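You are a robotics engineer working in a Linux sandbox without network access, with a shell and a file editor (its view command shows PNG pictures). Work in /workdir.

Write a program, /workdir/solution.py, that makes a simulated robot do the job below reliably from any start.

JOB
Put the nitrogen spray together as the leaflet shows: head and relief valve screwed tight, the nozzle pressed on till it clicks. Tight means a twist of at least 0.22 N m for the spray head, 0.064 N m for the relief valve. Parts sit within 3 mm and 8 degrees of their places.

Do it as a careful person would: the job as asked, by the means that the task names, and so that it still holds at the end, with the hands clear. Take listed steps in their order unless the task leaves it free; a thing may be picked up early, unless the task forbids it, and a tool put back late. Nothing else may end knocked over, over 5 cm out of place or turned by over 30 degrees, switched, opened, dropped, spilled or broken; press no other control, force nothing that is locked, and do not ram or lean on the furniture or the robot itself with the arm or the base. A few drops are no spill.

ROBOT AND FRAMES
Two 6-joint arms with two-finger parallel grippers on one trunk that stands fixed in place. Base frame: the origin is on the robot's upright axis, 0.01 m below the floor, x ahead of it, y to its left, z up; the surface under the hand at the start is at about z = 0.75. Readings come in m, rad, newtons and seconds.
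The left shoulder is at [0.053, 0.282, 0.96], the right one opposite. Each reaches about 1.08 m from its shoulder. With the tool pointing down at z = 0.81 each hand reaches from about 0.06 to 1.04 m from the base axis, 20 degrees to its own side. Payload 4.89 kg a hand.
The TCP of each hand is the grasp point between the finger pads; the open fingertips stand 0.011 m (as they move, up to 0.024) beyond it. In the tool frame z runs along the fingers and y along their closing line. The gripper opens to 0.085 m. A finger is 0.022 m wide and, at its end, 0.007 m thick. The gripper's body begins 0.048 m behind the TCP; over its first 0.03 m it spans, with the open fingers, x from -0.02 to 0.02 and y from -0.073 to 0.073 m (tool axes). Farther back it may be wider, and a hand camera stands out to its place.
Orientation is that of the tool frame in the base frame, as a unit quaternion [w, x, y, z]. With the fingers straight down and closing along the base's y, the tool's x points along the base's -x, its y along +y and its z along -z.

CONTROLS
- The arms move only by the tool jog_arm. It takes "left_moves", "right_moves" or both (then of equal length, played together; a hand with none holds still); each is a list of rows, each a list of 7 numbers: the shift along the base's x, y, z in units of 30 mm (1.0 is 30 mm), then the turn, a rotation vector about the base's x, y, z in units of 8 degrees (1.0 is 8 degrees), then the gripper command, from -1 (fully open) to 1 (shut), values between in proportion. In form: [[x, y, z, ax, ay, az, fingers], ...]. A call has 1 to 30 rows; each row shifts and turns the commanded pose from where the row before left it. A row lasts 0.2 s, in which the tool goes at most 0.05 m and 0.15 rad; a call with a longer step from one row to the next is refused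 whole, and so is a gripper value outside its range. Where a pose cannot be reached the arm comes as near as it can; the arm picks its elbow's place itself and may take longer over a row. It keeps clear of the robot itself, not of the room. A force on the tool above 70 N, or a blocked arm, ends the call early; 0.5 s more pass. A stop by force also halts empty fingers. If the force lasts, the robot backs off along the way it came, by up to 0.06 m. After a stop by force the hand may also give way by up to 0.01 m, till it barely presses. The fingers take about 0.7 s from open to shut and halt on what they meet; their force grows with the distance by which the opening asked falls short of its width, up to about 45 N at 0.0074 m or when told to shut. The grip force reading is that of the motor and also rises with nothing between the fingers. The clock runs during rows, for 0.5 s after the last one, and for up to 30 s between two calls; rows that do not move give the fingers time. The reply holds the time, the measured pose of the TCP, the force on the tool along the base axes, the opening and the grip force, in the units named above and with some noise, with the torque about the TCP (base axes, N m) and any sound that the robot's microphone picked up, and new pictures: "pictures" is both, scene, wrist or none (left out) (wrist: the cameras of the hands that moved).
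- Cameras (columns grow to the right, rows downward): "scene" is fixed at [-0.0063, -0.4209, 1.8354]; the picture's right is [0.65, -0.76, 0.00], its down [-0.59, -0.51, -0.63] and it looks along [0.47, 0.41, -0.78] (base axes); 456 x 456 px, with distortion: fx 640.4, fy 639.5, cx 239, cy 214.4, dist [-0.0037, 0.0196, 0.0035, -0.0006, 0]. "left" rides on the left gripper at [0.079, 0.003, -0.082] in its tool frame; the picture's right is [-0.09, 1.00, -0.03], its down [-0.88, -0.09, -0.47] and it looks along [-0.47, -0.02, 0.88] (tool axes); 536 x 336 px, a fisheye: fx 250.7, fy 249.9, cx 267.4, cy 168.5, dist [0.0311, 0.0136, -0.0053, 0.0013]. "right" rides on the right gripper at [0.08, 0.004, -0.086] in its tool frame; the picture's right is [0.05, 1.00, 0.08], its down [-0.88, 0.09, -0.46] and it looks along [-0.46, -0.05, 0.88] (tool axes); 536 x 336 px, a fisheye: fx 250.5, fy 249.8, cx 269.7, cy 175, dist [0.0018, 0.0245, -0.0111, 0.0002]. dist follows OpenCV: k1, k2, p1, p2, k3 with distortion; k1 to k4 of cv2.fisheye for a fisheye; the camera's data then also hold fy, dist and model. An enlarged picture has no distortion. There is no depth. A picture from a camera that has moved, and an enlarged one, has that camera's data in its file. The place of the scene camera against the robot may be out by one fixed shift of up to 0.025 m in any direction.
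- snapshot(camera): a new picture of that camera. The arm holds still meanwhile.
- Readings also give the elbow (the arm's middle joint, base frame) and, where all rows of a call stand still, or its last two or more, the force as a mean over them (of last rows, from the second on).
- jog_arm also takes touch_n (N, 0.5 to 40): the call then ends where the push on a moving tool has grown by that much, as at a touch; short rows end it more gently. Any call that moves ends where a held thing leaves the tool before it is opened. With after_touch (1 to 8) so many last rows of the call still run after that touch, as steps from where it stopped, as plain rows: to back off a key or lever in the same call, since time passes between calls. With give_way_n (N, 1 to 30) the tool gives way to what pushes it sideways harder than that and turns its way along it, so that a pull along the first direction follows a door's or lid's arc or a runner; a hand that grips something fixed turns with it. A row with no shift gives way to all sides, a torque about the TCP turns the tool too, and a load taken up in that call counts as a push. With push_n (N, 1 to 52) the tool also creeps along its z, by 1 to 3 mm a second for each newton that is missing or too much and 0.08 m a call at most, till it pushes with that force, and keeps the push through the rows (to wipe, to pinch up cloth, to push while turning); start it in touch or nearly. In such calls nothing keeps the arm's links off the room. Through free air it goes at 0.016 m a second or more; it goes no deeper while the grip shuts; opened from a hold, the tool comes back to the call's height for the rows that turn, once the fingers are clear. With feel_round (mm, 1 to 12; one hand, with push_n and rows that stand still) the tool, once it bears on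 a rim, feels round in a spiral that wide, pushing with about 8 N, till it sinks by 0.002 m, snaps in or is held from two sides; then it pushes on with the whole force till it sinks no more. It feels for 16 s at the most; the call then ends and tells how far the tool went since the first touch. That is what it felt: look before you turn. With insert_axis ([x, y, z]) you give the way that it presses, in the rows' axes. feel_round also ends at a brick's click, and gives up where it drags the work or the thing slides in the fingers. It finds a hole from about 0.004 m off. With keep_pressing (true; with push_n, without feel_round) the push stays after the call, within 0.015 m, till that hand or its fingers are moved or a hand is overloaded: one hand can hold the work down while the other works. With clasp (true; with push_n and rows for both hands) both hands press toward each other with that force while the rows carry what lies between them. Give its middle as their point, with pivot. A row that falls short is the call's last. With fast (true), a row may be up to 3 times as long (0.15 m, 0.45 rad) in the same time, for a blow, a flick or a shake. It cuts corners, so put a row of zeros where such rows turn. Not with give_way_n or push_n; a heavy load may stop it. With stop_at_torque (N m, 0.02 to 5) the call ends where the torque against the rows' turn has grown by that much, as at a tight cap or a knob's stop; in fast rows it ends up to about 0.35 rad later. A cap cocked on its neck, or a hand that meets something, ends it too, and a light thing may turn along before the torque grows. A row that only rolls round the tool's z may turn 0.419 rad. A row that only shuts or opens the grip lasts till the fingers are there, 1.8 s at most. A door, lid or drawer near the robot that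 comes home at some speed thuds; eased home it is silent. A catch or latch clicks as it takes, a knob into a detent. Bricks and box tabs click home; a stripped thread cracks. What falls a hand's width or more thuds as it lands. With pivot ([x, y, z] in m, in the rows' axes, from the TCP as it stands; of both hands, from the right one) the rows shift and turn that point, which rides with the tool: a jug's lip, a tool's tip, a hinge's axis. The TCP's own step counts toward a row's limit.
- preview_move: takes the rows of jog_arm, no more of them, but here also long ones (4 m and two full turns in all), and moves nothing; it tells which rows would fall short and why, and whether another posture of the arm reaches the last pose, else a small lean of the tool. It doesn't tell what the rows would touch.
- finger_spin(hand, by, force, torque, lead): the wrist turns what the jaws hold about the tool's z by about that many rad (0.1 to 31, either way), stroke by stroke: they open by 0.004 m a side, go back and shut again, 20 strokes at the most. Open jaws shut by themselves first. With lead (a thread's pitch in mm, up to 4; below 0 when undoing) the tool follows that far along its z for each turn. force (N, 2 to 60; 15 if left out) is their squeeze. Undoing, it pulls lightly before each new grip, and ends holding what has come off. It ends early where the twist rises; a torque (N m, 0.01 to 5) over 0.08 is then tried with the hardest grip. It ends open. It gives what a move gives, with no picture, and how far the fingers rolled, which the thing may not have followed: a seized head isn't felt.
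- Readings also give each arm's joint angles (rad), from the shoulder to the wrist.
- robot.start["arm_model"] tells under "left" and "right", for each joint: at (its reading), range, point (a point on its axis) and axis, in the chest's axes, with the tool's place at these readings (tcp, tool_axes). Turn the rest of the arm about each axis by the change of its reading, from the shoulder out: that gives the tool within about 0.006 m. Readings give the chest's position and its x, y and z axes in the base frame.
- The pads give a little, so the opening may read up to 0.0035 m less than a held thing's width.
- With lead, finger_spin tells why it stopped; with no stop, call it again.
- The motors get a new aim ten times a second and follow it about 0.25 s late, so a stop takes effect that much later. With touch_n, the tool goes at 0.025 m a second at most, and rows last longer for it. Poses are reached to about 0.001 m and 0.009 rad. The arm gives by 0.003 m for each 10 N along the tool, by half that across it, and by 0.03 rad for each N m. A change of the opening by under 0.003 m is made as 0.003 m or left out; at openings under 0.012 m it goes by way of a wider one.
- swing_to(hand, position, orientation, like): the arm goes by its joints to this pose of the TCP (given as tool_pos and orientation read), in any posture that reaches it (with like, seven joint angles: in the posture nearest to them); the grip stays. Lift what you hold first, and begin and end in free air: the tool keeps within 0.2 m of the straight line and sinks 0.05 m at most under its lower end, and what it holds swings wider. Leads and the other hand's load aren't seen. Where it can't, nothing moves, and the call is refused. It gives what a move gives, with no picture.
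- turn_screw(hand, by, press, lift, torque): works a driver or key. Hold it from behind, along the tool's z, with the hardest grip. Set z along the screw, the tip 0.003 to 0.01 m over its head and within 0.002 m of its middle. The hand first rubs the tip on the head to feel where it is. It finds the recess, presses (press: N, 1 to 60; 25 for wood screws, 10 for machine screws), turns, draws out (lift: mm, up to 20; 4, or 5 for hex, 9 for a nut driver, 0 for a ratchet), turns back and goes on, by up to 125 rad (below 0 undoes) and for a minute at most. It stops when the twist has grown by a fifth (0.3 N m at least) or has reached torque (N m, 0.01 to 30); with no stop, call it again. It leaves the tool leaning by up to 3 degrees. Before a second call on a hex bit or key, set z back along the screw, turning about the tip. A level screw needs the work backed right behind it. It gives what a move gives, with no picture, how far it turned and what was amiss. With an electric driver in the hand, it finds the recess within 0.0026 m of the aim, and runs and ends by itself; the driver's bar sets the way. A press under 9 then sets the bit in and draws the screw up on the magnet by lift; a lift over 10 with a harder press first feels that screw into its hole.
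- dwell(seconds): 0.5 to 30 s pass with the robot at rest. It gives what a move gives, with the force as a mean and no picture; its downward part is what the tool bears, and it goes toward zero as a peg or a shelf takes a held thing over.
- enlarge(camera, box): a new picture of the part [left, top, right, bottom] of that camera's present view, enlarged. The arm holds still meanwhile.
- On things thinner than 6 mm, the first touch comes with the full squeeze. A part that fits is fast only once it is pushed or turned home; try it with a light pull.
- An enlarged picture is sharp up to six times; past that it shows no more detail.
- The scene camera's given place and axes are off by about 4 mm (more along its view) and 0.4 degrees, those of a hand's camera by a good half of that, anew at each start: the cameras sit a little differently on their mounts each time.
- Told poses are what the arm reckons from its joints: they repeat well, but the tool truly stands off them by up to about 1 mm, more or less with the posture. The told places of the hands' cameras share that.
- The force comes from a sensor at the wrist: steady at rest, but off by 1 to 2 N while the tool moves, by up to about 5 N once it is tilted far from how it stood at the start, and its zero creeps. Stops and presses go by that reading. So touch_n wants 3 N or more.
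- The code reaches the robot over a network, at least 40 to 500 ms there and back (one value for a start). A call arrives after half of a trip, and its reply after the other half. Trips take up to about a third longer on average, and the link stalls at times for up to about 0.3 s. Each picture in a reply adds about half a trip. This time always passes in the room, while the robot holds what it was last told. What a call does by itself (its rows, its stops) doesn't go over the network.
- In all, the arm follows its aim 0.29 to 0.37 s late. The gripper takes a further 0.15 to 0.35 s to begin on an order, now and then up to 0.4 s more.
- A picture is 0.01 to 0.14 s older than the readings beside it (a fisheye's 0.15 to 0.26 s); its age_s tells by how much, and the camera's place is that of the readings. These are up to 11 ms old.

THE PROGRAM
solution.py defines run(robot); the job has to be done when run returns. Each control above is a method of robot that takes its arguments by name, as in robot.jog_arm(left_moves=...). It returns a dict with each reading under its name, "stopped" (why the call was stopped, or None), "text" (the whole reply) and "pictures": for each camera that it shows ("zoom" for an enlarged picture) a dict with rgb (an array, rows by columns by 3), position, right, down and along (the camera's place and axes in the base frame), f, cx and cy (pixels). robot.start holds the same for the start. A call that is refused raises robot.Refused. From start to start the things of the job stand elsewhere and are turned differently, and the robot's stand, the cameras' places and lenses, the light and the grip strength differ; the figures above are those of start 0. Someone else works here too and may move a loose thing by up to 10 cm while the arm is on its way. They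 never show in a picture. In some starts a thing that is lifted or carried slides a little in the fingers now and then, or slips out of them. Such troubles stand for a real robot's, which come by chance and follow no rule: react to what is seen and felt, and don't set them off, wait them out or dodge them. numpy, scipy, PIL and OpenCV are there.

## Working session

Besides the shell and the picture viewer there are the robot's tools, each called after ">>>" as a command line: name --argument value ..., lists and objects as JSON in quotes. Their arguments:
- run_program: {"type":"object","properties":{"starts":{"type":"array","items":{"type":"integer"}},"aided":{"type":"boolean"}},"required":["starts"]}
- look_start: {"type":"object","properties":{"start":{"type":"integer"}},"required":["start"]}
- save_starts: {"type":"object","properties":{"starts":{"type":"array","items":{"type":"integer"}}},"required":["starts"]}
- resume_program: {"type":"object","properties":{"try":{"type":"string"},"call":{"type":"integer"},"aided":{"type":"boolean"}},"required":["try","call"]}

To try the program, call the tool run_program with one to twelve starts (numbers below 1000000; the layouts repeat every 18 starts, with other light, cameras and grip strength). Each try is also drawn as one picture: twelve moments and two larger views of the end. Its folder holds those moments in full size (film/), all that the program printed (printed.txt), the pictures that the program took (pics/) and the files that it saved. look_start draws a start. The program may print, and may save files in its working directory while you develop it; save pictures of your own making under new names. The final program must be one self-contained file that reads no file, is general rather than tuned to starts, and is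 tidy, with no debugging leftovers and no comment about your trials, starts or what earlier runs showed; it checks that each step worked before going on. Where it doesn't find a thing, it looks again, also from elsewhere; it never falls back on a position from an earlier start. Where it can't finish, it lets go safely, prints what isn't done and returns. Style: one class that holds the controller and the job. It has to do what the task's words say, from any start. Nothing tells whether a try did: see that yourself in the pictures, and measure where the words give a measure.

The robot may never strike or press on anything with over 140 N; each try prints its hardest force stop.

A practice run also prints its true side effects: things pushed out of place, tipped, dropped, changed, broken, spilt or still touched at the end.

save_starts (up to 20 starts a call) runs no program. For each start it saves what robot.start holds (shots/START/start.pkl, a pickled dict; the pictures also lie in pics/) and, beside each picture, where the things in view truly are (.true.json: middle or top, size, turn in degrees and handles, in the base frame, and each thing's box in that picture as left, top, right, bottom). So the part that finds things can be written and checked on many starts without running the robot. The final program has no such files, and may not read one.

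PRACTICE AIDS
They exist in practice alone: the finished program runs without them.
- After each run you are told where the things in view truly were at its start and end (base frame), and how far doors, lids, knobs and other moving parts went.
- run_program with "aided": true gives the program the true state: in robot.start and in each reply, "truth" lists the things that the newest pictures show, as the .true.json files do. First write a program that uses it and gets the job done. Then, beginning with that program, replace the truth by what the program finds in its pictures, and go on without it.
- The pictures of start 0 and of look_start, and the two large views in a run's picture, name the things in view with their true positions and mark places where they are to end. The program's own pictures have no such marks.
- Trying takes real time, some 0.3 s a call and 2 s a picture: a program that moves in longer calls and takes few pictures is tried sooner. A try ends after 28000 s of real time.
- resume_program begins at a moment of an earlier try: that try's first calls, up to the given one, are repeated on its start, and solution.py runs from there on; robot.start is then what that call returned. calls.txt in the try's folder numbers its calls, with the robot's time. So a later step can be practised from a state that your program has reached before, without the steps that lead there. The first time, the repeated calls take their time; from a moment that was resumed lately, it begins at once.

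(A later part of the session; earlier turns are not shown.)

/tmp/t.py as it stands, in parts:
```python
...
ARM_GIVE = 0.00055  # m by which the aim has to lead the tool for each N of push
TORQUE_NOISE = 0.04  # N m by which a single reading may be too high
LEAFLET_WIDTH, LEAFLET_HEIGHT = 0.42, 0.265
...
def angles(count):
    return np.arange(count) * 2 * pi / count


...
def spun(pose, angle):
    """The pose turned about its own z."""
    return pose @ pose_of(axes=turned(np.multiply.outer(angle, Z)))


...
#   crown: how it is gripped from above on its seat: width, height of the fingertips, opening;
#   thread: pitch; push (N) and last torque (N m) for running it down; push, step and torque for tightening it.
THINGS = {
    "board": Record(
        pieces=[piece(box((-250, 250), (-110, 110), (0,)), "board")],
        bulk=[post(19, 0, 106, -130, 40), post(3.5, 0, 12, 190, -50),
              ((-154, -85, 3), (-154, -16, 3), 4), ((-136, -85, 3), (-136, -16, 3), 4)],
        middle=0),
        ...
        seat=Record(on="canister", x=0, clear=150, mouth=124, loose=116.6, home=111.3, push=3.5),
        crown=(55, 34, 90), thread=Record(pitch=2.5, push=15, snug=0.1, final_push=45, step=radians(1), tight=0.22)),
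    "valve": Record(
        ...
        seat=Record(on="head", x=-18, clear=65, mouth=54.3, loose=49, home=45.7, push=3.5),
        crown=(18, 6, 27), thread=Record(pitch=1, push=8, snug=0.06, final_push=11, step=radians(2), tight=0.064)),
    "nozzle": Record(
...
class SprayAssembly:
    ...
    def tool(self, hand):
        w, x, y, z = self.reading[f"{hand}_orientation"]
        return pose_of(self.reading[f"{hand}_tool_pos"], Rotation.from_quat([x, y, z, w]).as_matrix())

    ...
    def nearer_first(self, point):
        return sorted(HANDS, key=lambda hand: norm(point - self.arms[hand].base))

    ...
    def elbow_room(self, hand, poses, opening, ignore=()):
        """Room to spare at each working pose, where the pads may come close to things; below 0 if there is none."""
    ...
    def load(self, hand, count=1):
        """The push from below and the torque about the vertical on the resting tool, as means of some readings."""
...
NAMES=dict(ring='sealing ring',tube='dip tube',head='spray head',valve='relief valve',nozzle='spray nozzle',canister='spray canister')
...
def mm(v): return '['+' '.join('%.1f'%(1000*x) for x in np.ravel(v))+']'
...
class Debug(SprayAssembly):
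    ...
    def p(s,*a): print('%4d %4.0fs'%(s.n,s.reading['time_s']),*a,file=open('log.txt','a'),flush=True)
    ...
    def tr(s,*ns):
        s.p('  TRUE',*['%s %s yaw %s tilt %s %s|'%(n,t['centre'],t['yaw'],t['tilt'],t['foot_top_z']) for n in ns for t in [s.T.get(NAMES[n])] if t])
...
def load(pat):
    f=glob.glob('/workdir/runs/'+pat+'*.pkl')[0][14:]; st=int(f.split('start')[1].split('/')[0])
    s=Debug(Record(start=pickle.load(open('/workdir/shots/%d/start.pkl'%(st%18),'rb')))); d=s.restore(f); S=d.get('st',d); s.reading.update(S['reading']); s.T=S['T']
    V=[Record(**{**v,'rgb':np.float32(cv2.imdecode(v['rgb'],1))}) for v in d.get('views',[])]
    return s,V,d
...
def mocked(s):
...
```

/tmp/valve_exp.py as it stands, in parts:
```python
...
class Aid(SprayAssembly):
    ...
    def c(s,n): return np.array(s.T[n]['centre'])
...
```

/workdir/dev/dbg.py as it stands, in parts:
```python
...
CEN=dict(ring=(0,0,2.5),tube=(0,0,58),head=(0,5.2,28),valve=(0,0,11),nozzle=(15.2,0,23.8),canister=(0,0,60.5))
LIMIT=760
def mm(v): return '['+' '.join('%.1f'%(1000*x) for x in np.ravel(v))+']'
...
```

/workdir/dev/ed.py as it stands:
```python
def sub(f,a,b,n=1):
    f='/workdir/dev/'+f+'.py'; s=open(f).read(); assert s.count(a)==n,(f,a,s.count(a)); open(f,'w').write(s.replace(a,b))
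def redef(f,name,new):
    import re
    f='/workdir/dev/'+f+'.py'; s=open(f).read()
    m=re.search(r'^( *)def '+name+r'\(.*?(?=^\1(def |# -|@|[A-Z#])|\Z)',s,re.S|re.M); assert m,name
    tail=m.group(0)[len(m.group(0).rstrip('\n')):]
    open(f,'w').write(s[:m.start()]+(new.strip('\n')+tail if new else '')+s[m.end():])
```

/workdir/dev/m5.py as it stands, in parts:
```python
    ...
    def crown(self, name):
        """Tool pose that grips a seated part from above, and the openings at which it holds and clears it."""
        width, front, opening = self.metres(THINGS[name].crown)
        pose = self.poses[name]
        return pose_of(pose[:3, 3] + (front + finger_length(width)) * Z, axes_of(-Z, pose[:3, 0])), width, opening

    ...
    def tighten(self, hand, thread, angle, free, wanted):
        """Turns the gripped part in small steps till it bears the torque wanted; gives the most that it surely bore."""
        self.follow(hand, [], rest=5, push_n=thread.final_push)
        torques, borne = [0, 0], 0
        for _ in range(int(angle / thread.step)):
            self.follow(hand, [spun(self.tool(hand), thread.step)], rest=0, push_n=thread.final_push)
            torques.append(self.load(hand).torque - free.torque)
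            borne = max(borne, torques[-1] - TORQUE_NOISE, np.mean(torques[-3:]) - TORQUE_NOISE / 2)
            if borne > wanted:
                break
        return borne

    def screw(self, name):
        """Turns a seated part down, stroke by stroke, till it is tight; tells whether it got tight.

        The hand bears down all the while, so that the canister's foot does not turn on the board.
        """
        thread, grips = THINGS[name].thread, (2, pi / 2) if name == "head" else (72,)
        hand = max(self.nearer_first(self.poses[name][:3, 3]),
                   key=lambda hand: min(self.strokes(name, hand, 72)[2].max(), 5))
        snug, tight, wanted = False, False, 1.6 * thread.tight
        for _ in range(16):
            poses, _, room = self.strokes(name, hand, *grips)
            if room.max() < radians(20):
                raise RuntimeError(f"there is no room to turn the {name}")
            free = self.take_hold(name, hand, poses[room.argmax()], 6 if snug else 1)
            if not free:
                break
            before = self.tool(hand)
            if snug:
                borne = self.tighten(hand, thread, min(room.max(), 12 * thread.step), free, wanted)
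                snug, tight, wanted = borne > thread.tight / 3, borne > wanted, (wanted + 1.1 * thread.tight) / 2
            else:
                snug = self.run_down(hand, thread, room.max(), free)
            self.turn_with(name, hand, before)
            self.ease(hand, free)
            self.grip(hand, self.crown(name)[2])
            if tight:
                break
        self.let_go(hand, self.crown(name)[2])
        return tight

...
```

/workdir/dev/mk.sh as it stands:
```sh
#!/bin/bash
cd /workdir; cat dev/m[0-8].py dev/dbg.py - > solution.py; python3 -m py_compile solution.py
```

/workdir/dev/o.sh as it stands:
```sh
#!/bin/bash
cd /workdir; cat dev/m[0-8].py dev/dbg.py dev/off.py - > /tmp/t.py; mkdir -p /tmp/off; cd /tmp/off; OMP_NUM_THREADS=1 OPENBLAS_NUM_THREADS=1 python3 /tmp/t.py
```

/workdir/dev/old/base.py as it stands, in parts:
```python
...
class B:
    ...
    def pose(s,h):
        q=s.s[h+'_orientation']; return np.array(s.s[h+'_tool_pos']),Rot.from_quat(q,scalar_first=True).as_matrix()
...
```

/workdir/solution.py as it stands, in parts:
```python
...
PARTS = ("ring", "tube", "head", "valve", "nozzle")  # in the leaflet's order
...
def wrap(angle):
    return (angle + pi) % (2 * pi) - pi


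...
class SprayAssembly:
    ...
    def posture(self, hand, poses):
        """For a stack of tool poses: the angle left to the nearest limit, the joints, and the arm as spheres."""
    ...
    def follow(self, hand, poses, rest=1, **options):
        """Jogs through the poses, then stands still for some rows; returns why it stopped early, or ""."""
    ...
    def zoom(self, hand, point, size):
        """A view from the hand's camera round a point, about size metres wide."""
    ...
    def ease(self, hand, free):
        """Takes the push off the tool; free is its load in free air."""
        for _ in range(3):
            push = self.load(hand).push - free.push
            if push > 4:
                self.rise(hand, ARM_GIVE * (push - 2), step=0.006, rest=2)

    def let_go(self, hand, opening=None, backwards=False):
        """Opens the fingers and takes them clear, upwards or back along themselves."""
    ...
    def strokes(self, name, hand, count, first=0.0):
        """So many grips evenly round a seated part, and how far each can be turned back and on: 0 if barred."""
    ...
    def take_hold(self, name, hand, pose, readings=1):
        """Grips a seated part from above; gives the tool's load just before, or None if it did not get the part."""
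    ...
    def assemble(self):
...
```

```bash
cd /workdir/dev; python3 - <<'E'
from ed import *
sub('m0','''#   thread: pitch; push (N) and last torque (N m) for running it down; push, step and torque for tightening it.''',
'''#   thread: pitch; push (N) and last torque (N m) for running it down; push for tightening it; the torque that
#           counts as tight, and the firmer one that is aimed at, since a joint may slacken afterwards.''')
sub('m0','final_push=45, step=radians(1), tight=0.22)','final_push=45, tight=0.22, firm=0.75)')
sub('m0','final_push=11, step=radians(2), tight=0.064)','final_push=11, tight=0.064, firm=0.105)')
sub('m0','''TORQUE_NOISE = 0.04''','''TIGHTENING_STEP = radians(2)
TORQUE_NOISE = 0.04''')
sub('m5','int(angle / thread.step)','int(angle / TIGHTENING_STEP)')
sub('m5','spun(self.tool(hand), thread.step)','spun(self.tool(hand), TIGHTENING_STEP)')
sub('m5','12 * thread.step','12 * TIGHTENING_STEP')
sub('m5','False, False, 1.6 * thread.tight','False, False, thread.firm')
sub('m5','(wanted + 1.1 * thread.tight) / 2','max(0.85 * wanted, 1.2 * thread.tight)')
E
awk 'length>120' m?.py; ./o.sh <<'E' 2>&1 | tail -12 | cut -c1-200
for f in ('044_start50/state_449','044_start52/state_467'):
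  s,V,d=load(f)
  for front in (22,26):
    THINGS['head'].crown=(55,front,72); pose,w,o=s.crown('head')
    for h in s.nearer_first(pose[:3,3])[:1]:
        P=spun(pose,angles(36)); print(front,h,(1000*np.minimum(s.elbow_room(h,P,o),s.elbow_room(h,P,w+.002))).round().clip(-9,9).astype(int))
E
```

```text
    s,V,d=load(F[k%len(F)][14:-4]); m=mocked(s); L=[]; s.p=lambda *a:L.append(' '.join(str(x)[:60] for x in a)); s.st=lambda h,t:L.append(t)
            P=pose_of(placed(s.poses['board'],np.array(xy)),axes_of(np.cos(rise)*heading(a)+np.sin(rise)*Z,heading(a+pi/2)*rng.choice([1,-1]))); P=shifted(P,P[:3,3]-s.middle(name,P))
            if (s.gap(placed(P,body[:,:3]),[name])-body[:,3]).min()>(.005 if name in('head','tube') else .014) and s.overreach(s.middle(name,P)+.03*Z)<.018: break
        b=s.spheres(n,s.poses[n]); err='%s at %s g%.0f o%.0f can %s'%(e,mm(placed(inv(s.poses['board']),s.middle(n,s.poses[n]))[:2]),1000*(s.gap(b[:,:3],[n])-b[:,3]).min(),1000*s.overreach(s.middle(n,s.poses[n])+.03*Z),s.poses['canister'][:2,3].round(2))
    return k,err,sum('put down' in l for l in L),sum('shove to' in l for l in L),sum('no route' in l for l in L),round(time.time()-t)
    print(len(R),'runs',sum(bool(r[1]) for r in R),'failed',sum(r[3]>0 for r in R),'shoved',np.bincount([r[2] for r in R]))
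22 right [-9 -9 -9  6  3 -1 -6 -7 -4 -5 -6 -6 -6 -3  2  6 -9 -9 -9 -9 -9  6 -9 -9 -9 -7 -4 -5 -6 -6 -6 -3  2  6 -9 -9]
26 right [-8 -9 -9  6  5  1 -2 -3 -3 -3 -3 -3 -3  0  4  6 -9 -9 -8 -9 -9  6 -9 -9 -9 -3 -3 -3 -3 -3 -3  0  4  6 -9 -9]
22 right [-9 -9 -9  6  3 -2 -6 -7 -5 -4 -6 -7 -6 -2  2  6 -9 -9 -9 -9 -9  6  3 -2 -6 -7 -5 -4 -6 -7 -6 -2  2 -9 -9 -9]
26 right [-8 -9 -9  6  4  0 -3 -3 -3 -3 -3 -3 -3  0  4  6 -9 -9 -8 -9 -9  6  4  0 -3 -3 -3 -3 -3 -3 -3  0  4 -9 -9 -9]
```

```bash
cd /workdir/dev; cat > t12.py <<'E'

class Undo(Debug):
    def rel(s,hand,a,b):
        s.zoom(hand,s.poses['head'][:3,3],.3); return int(np.degrees(wrap(radians(s.T[NAMES[a]]['yaw']-s.T[NAMES[b]]['yaw']))).round())
    def undo(s,name,step,push,count,grips,under):
        C=[(min(b,1)+.1*min(o,.2)-.01*k,h,p) for k,h in enumerate(s.nearer_first(s.poses[name][:3,3])) for g in grips for p,b,o in zip(*s.strokes(name,h,*g))]
        if name=='head':
            pose,w,op=s.crown(name); P=spun(pose,radians([35,145,215,325]))
            C=[(min(r,.004)*100+min(sl,.6)-.01*k,h,p) for k,h in enumerate(s.nearer_first(pose[:3,3])) for p,r,sl in zip(P,np.minimum(s.elbow_room(h,P,op),s.elbow_room(h,spun(P,-.4),op,PARTS)),s.posture(h,P).slack)]
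        _,hand,pose=max(C,key=lambda c:c[0])
        free=s.take_hold(name,hand,pose,8)
        if not free: s.p('UNDO no hold',name); s.let_go(hand,s.crown(name)[2]); return
        r0=s.rel(hand,name,under); s.follow(hand,[],rest=5,push_n=push); t0=s.tool(hand); out=[]
        for k in range(count):
            s.follow(hand,[spun(s.tool(hand),radians(step))],rest=0,push_n=push)
            out.append('%.0f'%(-100*(s.load(hand).torque-free.torque)))
            if k%4==3: out.append('(%d)'%(s.rel(hand,name,under)-r0))
        s.p('UNDO',name,' '.join(out),mm((s.tool(hand)-t0)[:3,3])); s.ease(hand,free); s.let_go(hand,s.crown(name)[2])
    def fit_part(s,n):
        if n=='head': s.tr('canister')
        super().fit_part(n)
        if n=='nozzle':
            s.undo('valve',-2,11,8,[(72,)],'head')
            THINGS['head'].crown=(55,24,72); s.undo('head',-1.5,30,20,[(2,)],'canister')
def run(robot):
    s=Undo(robot)
    s.assemble()
    s.p('END cpu %.0f'%time.process_time())
E
./mk.sh < t12.py; sed -i 's/^LIMIT=760/LIMIT=1100/' ../solution.py
(sed '/^def run/,$d' t12.py; cat <<'E'
Debug=Undo
s,V,d=load('044_start50/state_449'); m=mocked(s); s.rel=lambda *a:0
s.undo('valve',-2,11,8,[(72,)],'head'); THINGS['head'].crown=(55,24,72); s.undo('head',-1.5,30,20,[(2,)],'canister')
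E
) | ./o.sh 2>&1 | tail -5 | cut -c1-150; (cat mc.py; echo "mc(list(range(4)))") | ./o.sh 2>&1 | tail -3 | cut -c1-200
```

```text
21 UNDO valve -0 -0 -0 -0 (0) -0 -0 -0 -0 (0) [0.0 0.0 0.0]
57 UNDO head -0 -0 -0 -0 (0) -0 -0 -0 -0 (0) -0 -0 -0 -0 (0) -0 -0 -0 -0 (0) -0 -0 -0 -0 (0) [0.0 0.0 0.0]
4 runs 0 failed 0 shoved [2 2]
```

```bash
cd /workdir; ls; ls dev; ls runs | tail -20; wc -l dev/m[0-9].py solution.py; head -c 600 solution.py; grep -n "^LIMIT" solution.py
```

```text
__pycache__
dev
pics
runs
shots
solution.py
start0
view
H.pkl
aimev.py
bak1
bak2
bak3
bak4
cal.pkl
chk.py
cramp.py
curve.py
dbg.py
ed.py
far.py
final_047.py
go.sh
m0.py
m1.py
m2.py
m3.py
m4.py
m5.py
m9.py
map.py
mc.py
mk.sh
o.sh
off.py
old
pose.pkl
pose_true.pkl
show.py
spill.py
t1.py
t10.py
t11.py
t12.py
t2.py
t3.py
t4.py
t5.py
t6.py
t7.py
t8.py
t9.py
tile.py
045_start57
046_start57
047_start60
047_start61
047_start62
047_start63
047_start64
047_start65
047_start66
047_start67
047_start68
047_start69
047_start70
047_start71
048_start68
049_start70
050_start68
051_start68
052_start68
053_start68
   268 dev/m0.py
   290 dev/m1.py
   272 dev/m2.py
   241 dev/m3.py
   472 dev/m4.py
   163 dev/m5.py
     4 dev/m9.py
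  1859 solution.py
  3569 total
"""Assembles the nitrogen spray: sealing ring, dip tube, head, relief valve, nozzle."""

import heapq
import itertools
from types import SimpleNamespace as Record

import cv2
import numpy as np
from numpy import pi, radians
from numpy.linalg import inv
from scipy import ndimage
from scipy.optimize import least_squares
from scipy.spatial import ConvexHull, KDTree
from scipy.spatial.transform import Rotation

X, Y, Z = np.eye(3)
PARTS = ("ring", "tube", "head", "valve", "nozzle")  # in the leaflet's order
HANDS = ("left", "right")
OTHER = {"left": "right", "right": "left"}
WIDE_OPEN = 0.085
HALF1712:LIMIT=1100
```

```bash
cd /workdir/dev; cat m0.py m1.py
```

```text
"""Assembles the nitrogen spray: sealing ring, dip tube, head, relief valve, nozzle."""

import heapq
import itertools
from types import SimpleNamespace as Record

import cv2
import numpy as np
from numpy import pi, radians
from numpy.linalg import inv
from scipy import ndimage
from scipy.optimize import least_squares
from scipy.spatial import ConvexHull, KDTree
from scipy.spatial.transform import Rotation

X, Y, Z = np.eye(3)
PARTS = ("ring", "tube", "head", "valve", "nozzle")  # in the leaflet's order
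HANDS = ("left", "right")
OTHER = {"left": "right", "right": "left"}
WIDE_OPEN = 0.085
HALF_FINGER = 0.011
PAD_SPHERES = 40
ARM_GIVE = 0.00055  # m by which the aim has to lead the tool for each N of push
TIGHTENING_STEP = radians(2)
TORQUE_NOISE = 0.04  # N m by which a single reading may be too high
LEAFLET_WIDTH, LEAFLET_HEIGHT = 0.42, 0.265
SPOUT_ROOT, SPOUT_AXIS = np.array([[3.9, 0, 35.2], [0.948, 0, 0.317]])  # on the nozzle, mm
RING_WALL = 22.3  # mm from its middle
LONGEST_SLIDE = 0.027  # m by which a carried part may come to hang lower in the fingers
GOOD_MATCH = 0.42  # share of a thing's outline that has to lie on edges of the pictures

# Motions that a fit may use: rows of a shift and a turn, in base axes.
ANY_WAY = np.eye(6)
SHIFT, SLIDE, SLIDE_AND_TURN, UPRIGHT = (ANY_WAY[rows] for rows in ([0, 1, 2], [0, 1], [0, 1, 5], [0, 1, 2, 5]))


def norm(v):
    return np.sqrt(dot(v, v))


def dot(a, b):
    return np.einsum("...i,...i", a, b)


def unit(v):
    return v / np.maximum(norm(v), 1e-12)[..., None]


def heading(angle):
    return np.stack([np.cos(angle), np.sin(angle), np.zeros_like(angle, float)], axis=-1)


def angles(count):
    return np.arange(count) * 2 * pi / count


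def bearing(v):
    return np.arctan2(v[..., 1], v[..., 0])


def wrap(angle):
    return (angle + pi) % (2 * pi) - pi


def directions(count, rises):
    """Straight up, and count directions all round for each angle over the horizon, in degrees."""
    return np.vstack([Z, *[np.cos(rise) * heading(angles(count)) + np.sin(rise) * Z for rise in radians(rises)]])


def turned(vector):
    return Rotation.from_rotvec(vector).as_matrix()


def turn_between(a, b):
    """Rotation vector, in base axes, that takes pose a to pose b."""
    return Rotation.from_matrix(b[..., :3, :3] @ np.swapaxes(a[..., :3, :3], -1, -2)).as_rotvec()


def pose_of(place=np.zeros(3), axes=np.eye(3)):
    """4 x 4 pose, or a stack of them."""
    place = np.asarray(place, float)
    pose = np.zeros(np.broadcast_shapes(place.shape[:-1], axes.shape[:-2]) + (4, 4))
    pose[..., :3, :3], pose[..., :3, 3], pose[..., 3, 3] = axes, place, 1
    return pose


def camera_pose(picture):
    return pose_of(picture["position"], np.array([picture[axis] for axis in ("right", "down", "along")]).T)


def axes_of(z, x):
    """Axes with the given z, and x as near to the given x as may be."""
    z, x = np.broadcast_arrays(unit(z), x)
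    y = unit(np.cross(z, x))
    return np.stack([np.cross(y, z), y, z], axis=-1)


def shifted(pose, shift):
    return pose_of(pose[..., :3, 3] + shift, pose[..., :3, :3])


def spun(pose, angle):
    """The pose turned about its own z."""
    return pose @ pose_of(axes=turned(np.multiply.outer(angle, Z)))


def placed(pose, points):
    """A point, or rows of points, of the pose's frame in the base frame."""
    if np.ndim(points) == 1:
        return pose[..., :3, :3] @ points + pose[..., :3, 3]
    return points @ np.swapaxes(pose[..., :3, :3], -1, -2) + pose[..., None, :3, 3]


def grid(low, high, step):
    return np.stack(np.meshgrid(*[np.arange(a, b, step) for a, b in zip(low, high)], indexing="ij"), axis=-1)


def cylinder_gap(points, start, end, radius):
    """Signed distance of points from a flat-ended cylinder."""
    length, off = norm(end - start), points - (start + end) / 2
    along = off @ (end - start) / length
    out = np.sqrt(np.abs(dot(off, off) - along ** 2)) - radius
    along = np.abs(along) - length / 2
    return np.where((out > 0) & (along > 0), np.sqrt(out ** 2 + along ** 2), np.maximum(out, along))


def hidden_by(faces, eye, points):
    """Whether a convex body lies between the eye and each point."""
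    a, b = faces[:, :3] @ eye + faces[:, 3] - 0.0003, points @ faces[:, :3].T + faces[:, 3] - 0.0003
    share = a / (a - b + 1e-12)
    return np.where(b < a, share, 0).max(axis=1) < np.minimum(np.where(b > a, share, 1).min(axis=1), 1)


def sample(image, pixels):
    return cv2.remap(image, np.float32(pixels), None, cv2.INTER_LINEAR, borderMode=cv2.BORDER_REPLICATE)


def finger_length(opening):
    """How far the fingertips stand beyond the TCP."""
    return np.interp(opening, [0, 0.008, 0.02, 0.04, 0.06, 0.085], [0.0238, 0.0242, 0.0239, 0.0223, 0.0187, 0.0106])


def hand_spheres(opening):
    """Gripper and camera as rows of x, y, z, radius in the tool frame; the first PAD_SPHERES are the pads."""
    half, tip = opening / 2, finger_length(opening)
    swing = np.interp(opening, [0, WIDE_OPEN], [0.68, -0.12])
    knuckle = np.array([0.0306 + 0.0317 * np.cos(swing), -0.084 + 0.0317 * np.sin(swing)])
    outer, inner = np.array([half + 0.0253, tip - 0.051]), np.array([half + 0.0078, tip - 0.045])
    quarter = [(x, half + y, tip - 0.0005, 0.0005) for x in (0.0035, 0.0105) for y in (0.0005, 0.0065)]
    quarter += [(x, half + 0.0035, tip - back, 0.0037) for x in (0.0025, 0.0073) for back in (0.0037, 0.010)]
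    quarter += [(0.006, half + r, tip - back, r) for back, r in ((0.018, 0.0055), (0.029, 0.0065))]
    quarter += [(0.006, *p, 0.008) for p in np.linspace(outer, knuckle, 4)]
    quarter += [(0.012, *p, 0.008) for p in np.linspace(inner, (0.0127, -0.077), 4)[:3]]
    spheres = [(i * x, j * y, z, r) for x, y, z, r in quarter for i in (1, -1) for j in (1, -1)]
    spheres += [(0, y, -0.085, 0.029) for y in (0.017, -0.017)]
    spheres += [(0, 0, -0.104, 0.042), (0, 0, -0.13, 0.043), (-0.036, 0, -0.125, 0.02)]
    spheres += [(0.055, 0, -0.112, 0.017), (0.085, 0, -0.096, 0.025)]
    return np.array(spheres)


def hand_boxes(opening):
    """Corners of boxes, in the tool frame, that cover the gripper in a picture."""
    half, tip = 500 * opening, 1000 * finger_length(opening)
    boxes = [box((-42, 42), (-45, 45), (-140, -78)), box((-21, 21), (-45, 45), (-80, -62))]
    for side in (1, -1):
        boxes += [np.vstack([box((-11.5, 11.5), (side * (half - 0.3), side * (half + thick)), (z,))
                             for z, thick in ((tip + 0.5, 8), (tip - 45, 17))]),
                  box((-21, 21), (side * (half + 1), side * (half + 45)), (-85, tip - 37))]
    return boxes


def lathe(*profile, foot=(0, 0, 0), axis=Z):
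    """Points of a round body, from (radius, height) pairs; all in mm."""
    around = heading(angles(48)) @ axes_of(axis, Y).T
    return np.vstack([foot + radius * around + height * axis for radius, height in profile]) / 1000


def box(xs, ys, zs):
    return np.array(list(itertools.product(xs, ys, zs))) / 1000


def piece(points, tint=None, outlined=True):
    """A convex piece of a thing, the colour that sets it off from its ground, and whether its outline shows."""
    solid = np.ptp(points, axis=0).min() > 0
    faces = np.unique(ConvexHull(points).equations.round(6), axis=0) if solid else None
    return Record(points=points, faces=faces, tint=tint, outlined=outlined)


def post(radius, low, high, x=0, y=0):
    return (x, y, low), (x, y, high), radius


def handle(width, front, tilts=(-40, -25, -12, 0, 12, 24, 35, 48, 58, 75, 90), kind="across", early=0, to_mount=False):
    """A place to grip a part by; in mm and degrees.

    front is the height of the fingertips on the part, tilts are those of the fingers from square to its axis,
    and early is how far over its seat it has to be let go, if it can be mounted in this grip.
    """
    return Record(width=width, front=front, tilts=tilts, kind=kind, early=early, to_mount=to_mount)


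DRAWN_BACK = pose_of(-0.04 * Z)

# The things at full size, in mm, each upright on its own origin.
#   pieces: what the cameras see; bulk: cylinders to keep clear of; middle: height of its coloured part's middle;
#   span: its largest extent; handles: places to grip it by, the best first;
#   rests: rises of its axis, in degrees, at which it can be put down;
#   seat: the thing it goes on, the place there, the heights at which it is clear above the seat, is about to
#   enter it, sits on it loosely and is home, and the push (N) with which it is set on;
#   crown: how it is gripped from above on its seat: width, height of the fingertips, opening;
#   thread: pitch; push (N) and last torque (N m) for running it down; push for tightening it; the torque that
#           counts as tight, and the firmer one that is aimed at, since a joint may slacken afterwards.
THINGS = {
    "board": Record(
        pieces=[piece(box((-250, 250), (-110, 110), (0,)), "board")],
        bulk=[post(19, 0, 106, -130, 40), post(3.5, 0, 12, 190, -50),
              ((-154, -85, 3), (-154, -16, 3), 4), ((-136, -85, 3), (-136, -16, 3), 4)],
        middle=0),
    "canister": Record(
        pieces=[piece(lathe((10.9, 121)), "dark"), piece(lathe((18, 104), (18, 120.6)), outlined=False),
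                piece(lathe((29, 0), (29, 101), (26, 104)), outlined=False)],
        bulk=[post(34, 0, 9), post(29.5, 0, 103), post(18, 103, 121)],
        middle=121, span=60, handles=[handle(36, 107)]),
    "ring": Record(
        pieces=[piece(lathe((27, 0.2), (27.5, 0.7), (27.5, 4.3), (27, 4.8)), "red")],
        bulk=[post(27.5, 0, 5)],
        middle=2.5, span=55, rests=[90],
        handles=[handle(10.3, 1, kind="wall", early=15, to_mount=True)],
        seat=Record(on="canister", x=0, clear=195, mouth=121, loose=105, home=105, push=3.5)),
    "tube": Record(
        pieces=[piece(lathe((1.7, 0), (2.8, 1), (2.8, 89)), "brass"),
                piece(lathe((6.25, 100.7), (6.25, 115.5)), "brass"),
                piece(lathe((14.8, 98), (14.8, 100.7))), piece(lathe((8.5, 89), (10.35, 91), (10.35, 98)))],
        bulk=[post(2.8, 0, 89), post(10.4, 89, 98), post(14.8, 98, 100.7), post(6.25, 100.7, 116)],
        middle=65, span=116, rests=[7],
        handles=[handle(12.5, 102.5, to_mount=True), *[handle(5.6, front) for front in (63, 40, 17)]],
        seat=Record(on="canister", x=0, clear=135, mouth=32, loose=23, home=23, push=3.5)),
    "head": Record(
        pieces=[piece(lathe((28.2, 0), (28.2, 31.3), (26.7, 32.8)), "dark"),
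                piece(box((-26, 26), (-7.8, 7.8), (33.2, 45.4))),
                piece(lathe((2.9, 45.8), (2.9, 53.3), (2, 54.3), foot=(-18, 0, 0)), "brass"),
                piece(lathe((2.9, 45.8), (2.9, 54.1), (2, 55.1), foot=(18, 0, 0))),
                piece(np.vstack([box((-4.5, 4.5), (7,), (41.7, 42.3)), box((-4.5, 4.5), (37.1,), (51.6, 52.2))]))],
        bulk=[post(28, 0, 33), ((-26, 0, 38), (26, 0, 38), 9), post(3, 45, 55, -18), post(3, 45, 55, 18),
              ((-2.5, 7, 40), (-2.5, 38, 50), 2.3), ((2.5, 7, 40), (2.5, 38, 50), 2.3)],
        middle=18, span=75, rests=[90, 0], handles=[handle(55, 9, to_mount=True)],
        seat=Record(on="canister", x=0, clear=150, mouth=124, loose=116.6, home=111.3, push=3.5),
        crown=(55, 34, 90), thread=Record(pitch=2.5, push=15, snug=0.1, final_push=45, tight=0.22, firm=0.75)),
    "valve": Record(
        pieces=[piece(lathe((8.6, 0), (9.3, 0.7), (9.1, 10), (8.8, 18.8), (5.5, 20.8), (0, 22.3)), "brass"),
                piece(lathe((3.2, -0.35)))],
        bulk=[post(9, 0, 22)],
        middle=10.5, span=24, rests=[0, 90],
        handles=[handle(18, 2, to_mount=True), *[handle(22, front, [0], "endwise") for front in (-11, -17, -5)]],
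        seat=Record(on="head", x=-18, clear=65, mouth=54.3, loose=49, home=45.7, push=3.5),
        crown=(18, 6, 27), thread=Record(pitch=1, push=8, snug=0.06, final_push=11, tight=0.064, firm=0.105)),
    "nozzle": Record(
        pieces=[piece(lathe((5.7, 0), (6.3, 0.6), (6.3, 17.6), (3, 21.8)), "blue"),
                piece(lathe((1.4, 20), (1.4, 30))),
                piece(lathe((1.4, 2), (1.4, 34), foot=SPOUT_ROOT, axis=SPOUT_AXIS))],
        bulk=[post(6.3, 0, 20), post(1.5, 20, 34), ((1, 0, 34), (37, 0, 46), 1.5)],
        middle=10, span=55, rests=[0, 90],
        handles=[handle(12.6, 2, to_mount=True), *[handle(2.8, front, [0], "spout") for front in (2, 9, 16)]],
        seat=Record(on="head", x=18, clear=66, mouth=55.3, loose=52.3, home=45.7, push=14),
        crown=(2.8, 22.8, 20)),
}


class SprayAssembly:
    """Controls both arms and their cameras, and does the job."""

    def __init__(self, robot):
        self.robot = robot
        self.reading = dict(robot.start)
        self.random = np.random.default_rng(0)
        self.arms = {hand: self.measure_arm(hand) for hand in HANDS}
        self.scale = 0.96  # size of the things against THINGS, till it is measured
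        self.poses = {"board": pose_of(0.77 * Z)}
        self.leaflet = np.array([[-1, 0, 0, -0.33], [0, 0, 1, 1.02]])  # till it is found, all room over the table
        self.solids = {}
        self.shapes = {name: thing.pieces for name, thing in THINGS.items()}
        self.fitted = {}  # poses of the parts on the canister, in its frame
        self.news = ""  # sounds and stops since the last part was picked up

    # ---------------------------------------------------------------- what stands where

    def metres(self, millimetres):
        return np.multiply(millimetres, self.scale / 1000)

    @property
    def floor(self):
        return self.poses["board"][2, 3]

    def middle(self, name, pose):
        return placed(pose, self.metres(THINGS[name].middle * Z))

    def focus(self, name, pose):
        """The middle of what shows of a thing: of an upright tube, only its top does."""
        return placed(pose, self.metres(102 * Z)) if name == "tube" and pose[2, 2] > 0.85 else self.middle(name, pose)

    def note(self, name, pose):
        self.poses[name] = pose
        self.solids[name] = [(*placed(pose, self.metres([start, end])), self.metres(radius))
                             for start, end, radius in THINGS[name].bulk]
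        if name == "canister":
            for part, place in self.fitted.items():
                self.note(part, pose @ place)

    def count_as_fitted(self, name, fitted=True):
        """Makes the part one with the canister, for the cameras too, or loose again."""
        self.fitted[name] = inv(self.poses["canister"]) @ self.poses[name]
        if not fitted:
            del self.fitted[name]
        self.shapes["canister"] = THINGS["canister"].pieces + [
            piece(placed(place, self.scale * each.points) / self.scale, each.tint)
            for part, place in self.fitted.items() for each in THINGS[part].pieces if each.faces is not None]

    def spheres(self, name, pose):
        """The thing as rows of x, y, z, radius."""
        rows = []
        for start, end, radius in THINGS[name].bulk:
            size = min(radius, norm(np.subtract(end, start)) / 2)
            inset = size * unit(np.subtract(end, start))
            points = np.linspace(start + inset, end - inset, 2 if size < radius else 6)
            points = points[:, None] + (radius - size) * heading(angles(8 if size < radius else 1))
            rows.append(np.insert(placed(pose, self.metres(points.reshape(-1, 3))), 3, self.metres(size), axis=1))
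        return np.vstack(rows)

    def height(self, points):
        """Distance of points from the board and the table."""
        local = placed(inv(self.poses["board"]), points)
        out, up = norm(np.maximum(abs(local[..., :2]) - self.metres([250, 110]), 0)), local[..., 2]
        return np.where(out > 0, np.minimum(np.hypot(out, np.maximum(up, 0)), up + self.metres(8)), up)

    def gap(self, points, ignore=()):
        """Distance of points from the things that stand on the table."""
        gap = (points @ self.leaflet[:, :3].T - self.leaflet[:, 3]).max(axis=-1)
        for name, cylinders in self.solids.items():
            for cylinder in cylinders if name not in ignore else ():
                gap = np.minimum(gap, cylinder_gap(points, *cylinder))
        return gap

    # ---------------------------------------------------------------- arms

    def measure_arm(self, hand):
        model, picture = self.reading["arm_model"][hand], self.reading["pictures"][hand]
        base, shoulder, _, elbow, forearm_end, knuckle, _ = np.array(model["point"])
        across = np.array(model["axis"][1])
        tcp, along = np.array(model["tcp"]), np.array(model["tool_axes"][2])
        return Record(
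            base=base + self.reading["chest position"], offset=(knuckle - base) @ across,
            upper=norm(np.cross(elbow - shoulder, across)), fore=norm(np.cross(forearm_end - elbow, across)),
            link=norm(np.cross(tcp - knuckle, along)), length=(tcp - knuckle) @ along,
            opening=WIDE_OPEN, held=None, hold=None,
            lens=picture, mount=inv(self.tool(hand)) @ camera_pose(picture), correction=np.eye(4), white=np.ones(3))

    def tool(self, hand):
        w, x, y, z = self.reading[f"{hand}_orientation"]
        return pose_of(self.reading[f"{hand}_tool_pos"], Rotation.from_quat([x, y, z, w]).as_matrix())

    def width(self, hand):
        return self.reading[f"{hand}_gripper_width"]

    def nearer_first(self, point):
        return sorted(HANDS, key=lambda hand: norm(point - self.arms[hand].base))

    def overreach(self, points):
        """By how much points lie too far off for either hand to get there with its fingers straight down."""
        return np.min([np.hypot(np.sqrt(abs(norm(off[..., :2]) ** 2 - arm.offset ** 2)) - arm.link, off[..., 2])
                       - 0.99 * (arm.upper + arm.fore)
                       for arm in self.arms.values() for off in [points + arm.length * Z - arm.base]], axis=0)

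    def posture(self, hand, poses):
        """For a stack of tool poses: the angle left to the nearest limit, the joints, and the arm as spheres."""
        arm = self.arms[hand]
        side = np.sign(arm.offset)
        x, z = poses[:, :3, 0], poses[:, :3, 2]
        centre = poses[:, :3, 3] - arm.length * z
        off = centre - arm.base
        pan = bearing(off) - np.arcsin(np.clip(arm.offset / norm(off[:, :2]), -1, 1))
        ahead, inward = heading(pan), side * heading(pan + pi / 2)
        link = side * unit(np.cross(z, inward))
        knuckle = centre - arm.link * link
        out, up = dot(knuckle - arm.base, ahead), knuckle[:, 2] - arm.base[2]
        fold = np.arccos(np.clip((out ** 2 + up ** 2 - arm.upper ** 2 - arm.fore ** 2)
                                 / (2 * arm.upper * arm.fore), -1, 1))
        lean = np.arctan2(out, up) - np.arctan2(arm.fore * np.sin(fold), arm.upper + arm.fore * np.cos(fold))
        nod = lean + fold + np.arctan2(link[:, 2], dot(link, ahead))
        bend = np.arccos(np.clip(dot(z, inward), -1, 1))
        roll = np.arctan2(dot(np.cross(x, link), z), -dot(x, link))
        slack = np.min([fold - 0.22, 2.6 - fold, 4.55 - nod, 5 * (out - 0.15), np.sin(bend) - 0.3, 2.96 - abs(roll)], 0)

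        elbow = arm.base + arm.upper * (np.sin(lean)[:, None] * ahead + np.cos(lean)[:, None] * Z)
        wide = abs(arm.offset) * inward
        links = [(arm.base + wide, elbow + wide, 0.066, 9), (elbow + 1.25 * wide, elbow, 0.078, 4),
                 (elbow, knuckle - wide, 0.056, 10), (knuckle - 1.2 * wide, knuckle, 0.054, 5),
                 (knuckle - 0.025 * link, centre, 0.054, 4), (centre - 0.025 * z, centre + 0.085 * z, 0.05, 4)]
        points = np.concatenate([np.linspace(a, b, count, axis=1) for a, b, _, count in links], axis=1)
        radii = np.concatenate([[radius] * count for *_, radius, count in links])
        return Record(slack=slack, joints=np.stack([pan, lean, fold, nod, bend, roll], axis=-1), roll=roll,
                      points=points, radii=radii)

    def arm_gap(self, hand, points):
        """Distance of points from an arm as it stands."""
        pose, spheres = self.tool(hand), hand_spheres(self.width(hand))
        arm = self.posture(hand, pose[None])
        centres = np.vstack([arm.points[0], placed(pose, spheres[:, :3])])
        square = dot(points, points)[..., None] - 2 * points @ centres.T + dot(centres, centres)
        return (np.sqrt(np.abs(square)) - np.append(arm.radii, spheres[:, 3])).min(axis=-1)

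    def clearance(self, hand, poses, slack=0.0):
        """Free room round arm, hand and load at each pose of a journey; -1 where it is out of reach."""
        arm, spheres, body = self.arms[hand], hand_spheres(self.width(hand)), self.posture(hand, poses)
        points, radii = [placed(poses, spheres[:, :3]), body.points], [spheres[:, 3], body.radii]
        if arm.held:
            load = self.spheres(arm.held, inv(arm.hold))
            points += [placed(poses, load[:, :3]) - slide * Z for slide in (0, LONGEST_SLIDE)]
            radii += 2 * [load[:, 3]]
        points = np.concatenate(points, axis=1)
        gap = np.min([self.gap(points, [arm.held]), self.height(points), self.arm_gap(OTHER[hand], points) - 0.02], 0)
        return np.where(body.slack > slack, (gap - np.concatenate(radii)).min(axis=1), -1)

    def pad_height(self, poses, opening):
        pads = hand_spheres(opening)[:PAD_SPHERES]
        return (self.height(placed(poses, pads[:, :3])) - pads[:, 3]).min(axis=1)

    def elbow_room(self, hand, poses, opening, ignore=()):
        """Room to spare at each working pose, where the pads may come close to things; below 0 if there is none."""
        spheres, body = hand_spheres(opening), self.posture(hand, poses)
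        points = np.concatenate([placed(poses, spheres[:, :3]), body.points], axis=1)
        radii = np.append(spheres[:, 3], body.radii)
        pad = np.arange(len(radii)) < PAD_SPHERES
        gap, height = self.gap(points, ignore) - radii, self.height(points) - radii
        spare = np.where(pad, 4 * (gap + 0.001), np.minimum(gap, height) - np.where(radii > 0.01, 0.008, 0.0025))
        return np.where((body.slack > 0.06) & (height.min(axis=1) > 0), spare.min(axis=1), -1)

    def effort(self, hand, poses):
        """A measure of how far the arm has to move to each pose."""
        joints = self.posture(hand, np.array([self.tool(hand), *poses])).joints
        return abs(joints[1:] - joints[0]) @ [0.5, 0.3, 0.2, 0.15, 0.25, 0.25]

    def line(self, hand, start, end, step=0.012):
        """Poses along a straight line, rolling the way round that the wrist allows."""
        a, b = start[:3, 2], end[:3, 2]
        swing = unit(np.cross(a, b)) * np.arctan2(norm(np.cross(a, b)), a @ b)
        rest = (turned(swing) @ start[:3, :3]).T @ end[:3, :3]
        wrist = np.diff(self.posture(hand, np.array([start, end])).roll)[0]
        roll = wrist + wrap(bearing(rest[:, 0]) - wrist)
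        shift = end[:3, 3] - start[:3, 3]
        count = int(max(norm(shift), 0.22 * np.hypot(norm(swing), roll)) / step) + 1
        share = np.linspace(0, 1, count + 1)[:, None]
        return spun(pose_of(start[:3, 3] + share * shift, turned(share * swing) @ start[:3, :3]), share[:, 0] * roll)

    def route(self, hand, goal):
        """Corners of a free way to the goal, or None."""
        ends, base = np.array([self.tool(hand), goal]), self.arms[hand].base
        slack = min(self.posture(hand, ends).slack[0] - 0.02, 0)
        room = self.clearance(hand, ends, slack)
        if room[1] < 0.002:
            return None
        nodes = []
        for end in ends:
            nodes += [shifted(end, -0.05 * end[:3, 2])]
            for lift, pull in ((0.04, 0), (0.09, 0), (0.15, 0), (0.22, 0), (0.09, 0.08), (0.2, 0.1), (0.3, 0.2)):
                nodes += list(pose_of(end[:3, 3] + lift * Z + pull * unit(base - end[:3, 3]), ends[:, :3, :3]))
        for _ in range(30):
            place = ends[self.random.integers(2), :3, 3] + self.random.uniform([-0.25, -0.25, 0], [0.1, 0.25, 0.3])
            nodes += [pose_of(place, axes_of(-Z, heading(self.random.uniform(-pi, pi))))]
        nodes = np.array(nodes)
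        nodes = np.concatenate([ends, nodes[self.clearance(hand, nodes) > 0.02]])
        cost = norm(nodes[:, None, :3, 3] - nodes[:, :3, 3]) + 0.03
        cost += 0.1 * np.array([norm(turn_between(node, nodes)) for node in nodes])
        queue, done = [(0, 0, [0])], set()
        while queue:
            _, spent, way = heapq.heappop(queue)
            if way[-1] in done:
                continue
            if len(way) > 1:
                poses = self.line(hand, nodes[way[-2]], nodes[way[-1]])
                from_ends = norm(poses[:, None, :3, 3] - ends[:, :3, 3])
                need = np.minimum((room - 0.002 + 0.1 * from_ends).min(axis=1), 0.018)
                if any((self.clearance(hand, poses[::skip], slack) < need[::skip]).any() for skip in (4, 1)):
                    continue
            if way[-1] == 1:
                return nodes[way[1:]]
            done.add(way[-1])
            for k in set(range(len(nodes))) - done:
                further = spent + cost[way[-1], k]
                heapq.heappush(queue, (further + cost[k, 1], further, way + [k]))
        return None

    def call(self, control, **arguments):
        reply = getattr(self.robot, control)(**arguments)
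        self.reading.update(reply)
        sounds = [line for line in reply["text"].splitlines() if line.startswith("heard")]
        self.news += "".join(sounds) + (reply["stopped"] or "")
        return reply

    def follow(self, hand, poses, rest=1, **options):
        """Jogs through the poses, then stands still for some rows; returns why it stopped early, or ""."""
        poses = [self.tool(hand), *poses]
        poses = np.array(poses + poses[-1:] * rest)
        rows = np.column_stack([np.diff(poses[:, :3, 3], axis=0) / 0.03,
                                turn_between(poses[:-1], poses[1:]) / radians(8),
                                np.full(len(poses) - 1, 1 - 2 * self.arms[hand].opening / WIDE_OPEN)])
        for batch in np.array_split(rows, -(-len(rows) // 30)):
            stopped = self.call("jog_arm", **{f"{hand}_moves": batch.tolist()}, **options)["stopped"]
            if stopped:
                return stopped
        return ""

    def move(self, hand, *corners, step=0.03, **options):
        """Straight lines from corner to corner."""
        corners = [self.tool(hand), *corners]
        poses = np.concatenate([self.line(hand, a, b, step) for a, b in zip(corners, corners[1:])])
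        return self.follow(hand, poses[1:], **options)

    def rise(self, hand, by, **options):
        return self.move(hand, shifted(self.tool(hand), by * Z), **{"step": 0.012, **options})

    def settle(self, hand, goal, within=0.0005):
        for _ in range(6):
            if norm((self.tool(hand) - goal)[:3, 3] * [1, 1, 0.6]) < within or self.move(hand, goal, touch_n=6):
                break

    def travel(self, hand, goal, **options):
        """Goes to the goal by a free way; tells whether it got there."""
        corners = self.route(hand, goal)
        return (corners is not None and not self.move(hand, *corners, **options)
                and norm((self.tool(hand) - goal)[:3, 3]) < 0.015)

    def go_to_best(self, hand, poses, cost):
        """Travels to the cheapest of the poses that is free; returns its index, or None."""
        order, tries = np.argsort(cost), 0
        for first in range(0, len(order), 30):
            batch = order[first:first + 30]
            for index in batch[self.clearance(hand, poses[batch]) > 0.025][:1]:
                if self.travel(hand, poses[index], rest=5):
                    return index
                tries += 1
                if tries == 4:
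                    return None
        return None

    def grip(self, hand, opening):
        self.arms[hand].opening = float(np.clip(opening, 0, WIDE_OPEN))
        self.follow(hand, [])
        return self.width(hand)

    def park(self, hand):
        goal = pose_of([0.55, 0.55 * np.sign(self.arms[hand].base[1]), 1.12], axes_of(-Z, -X))
        return norm((self.tool(hand) - goal)[:3, 3]) < 0.02 or self.travel(hand, goal)

    def make_room(self, hand):
        """Parks the other hand, and this one first if it bars that one's way."""
        if not self.park(OTHER[hand]) and self.park(hand):
            self.park(OTHER[hand])
```

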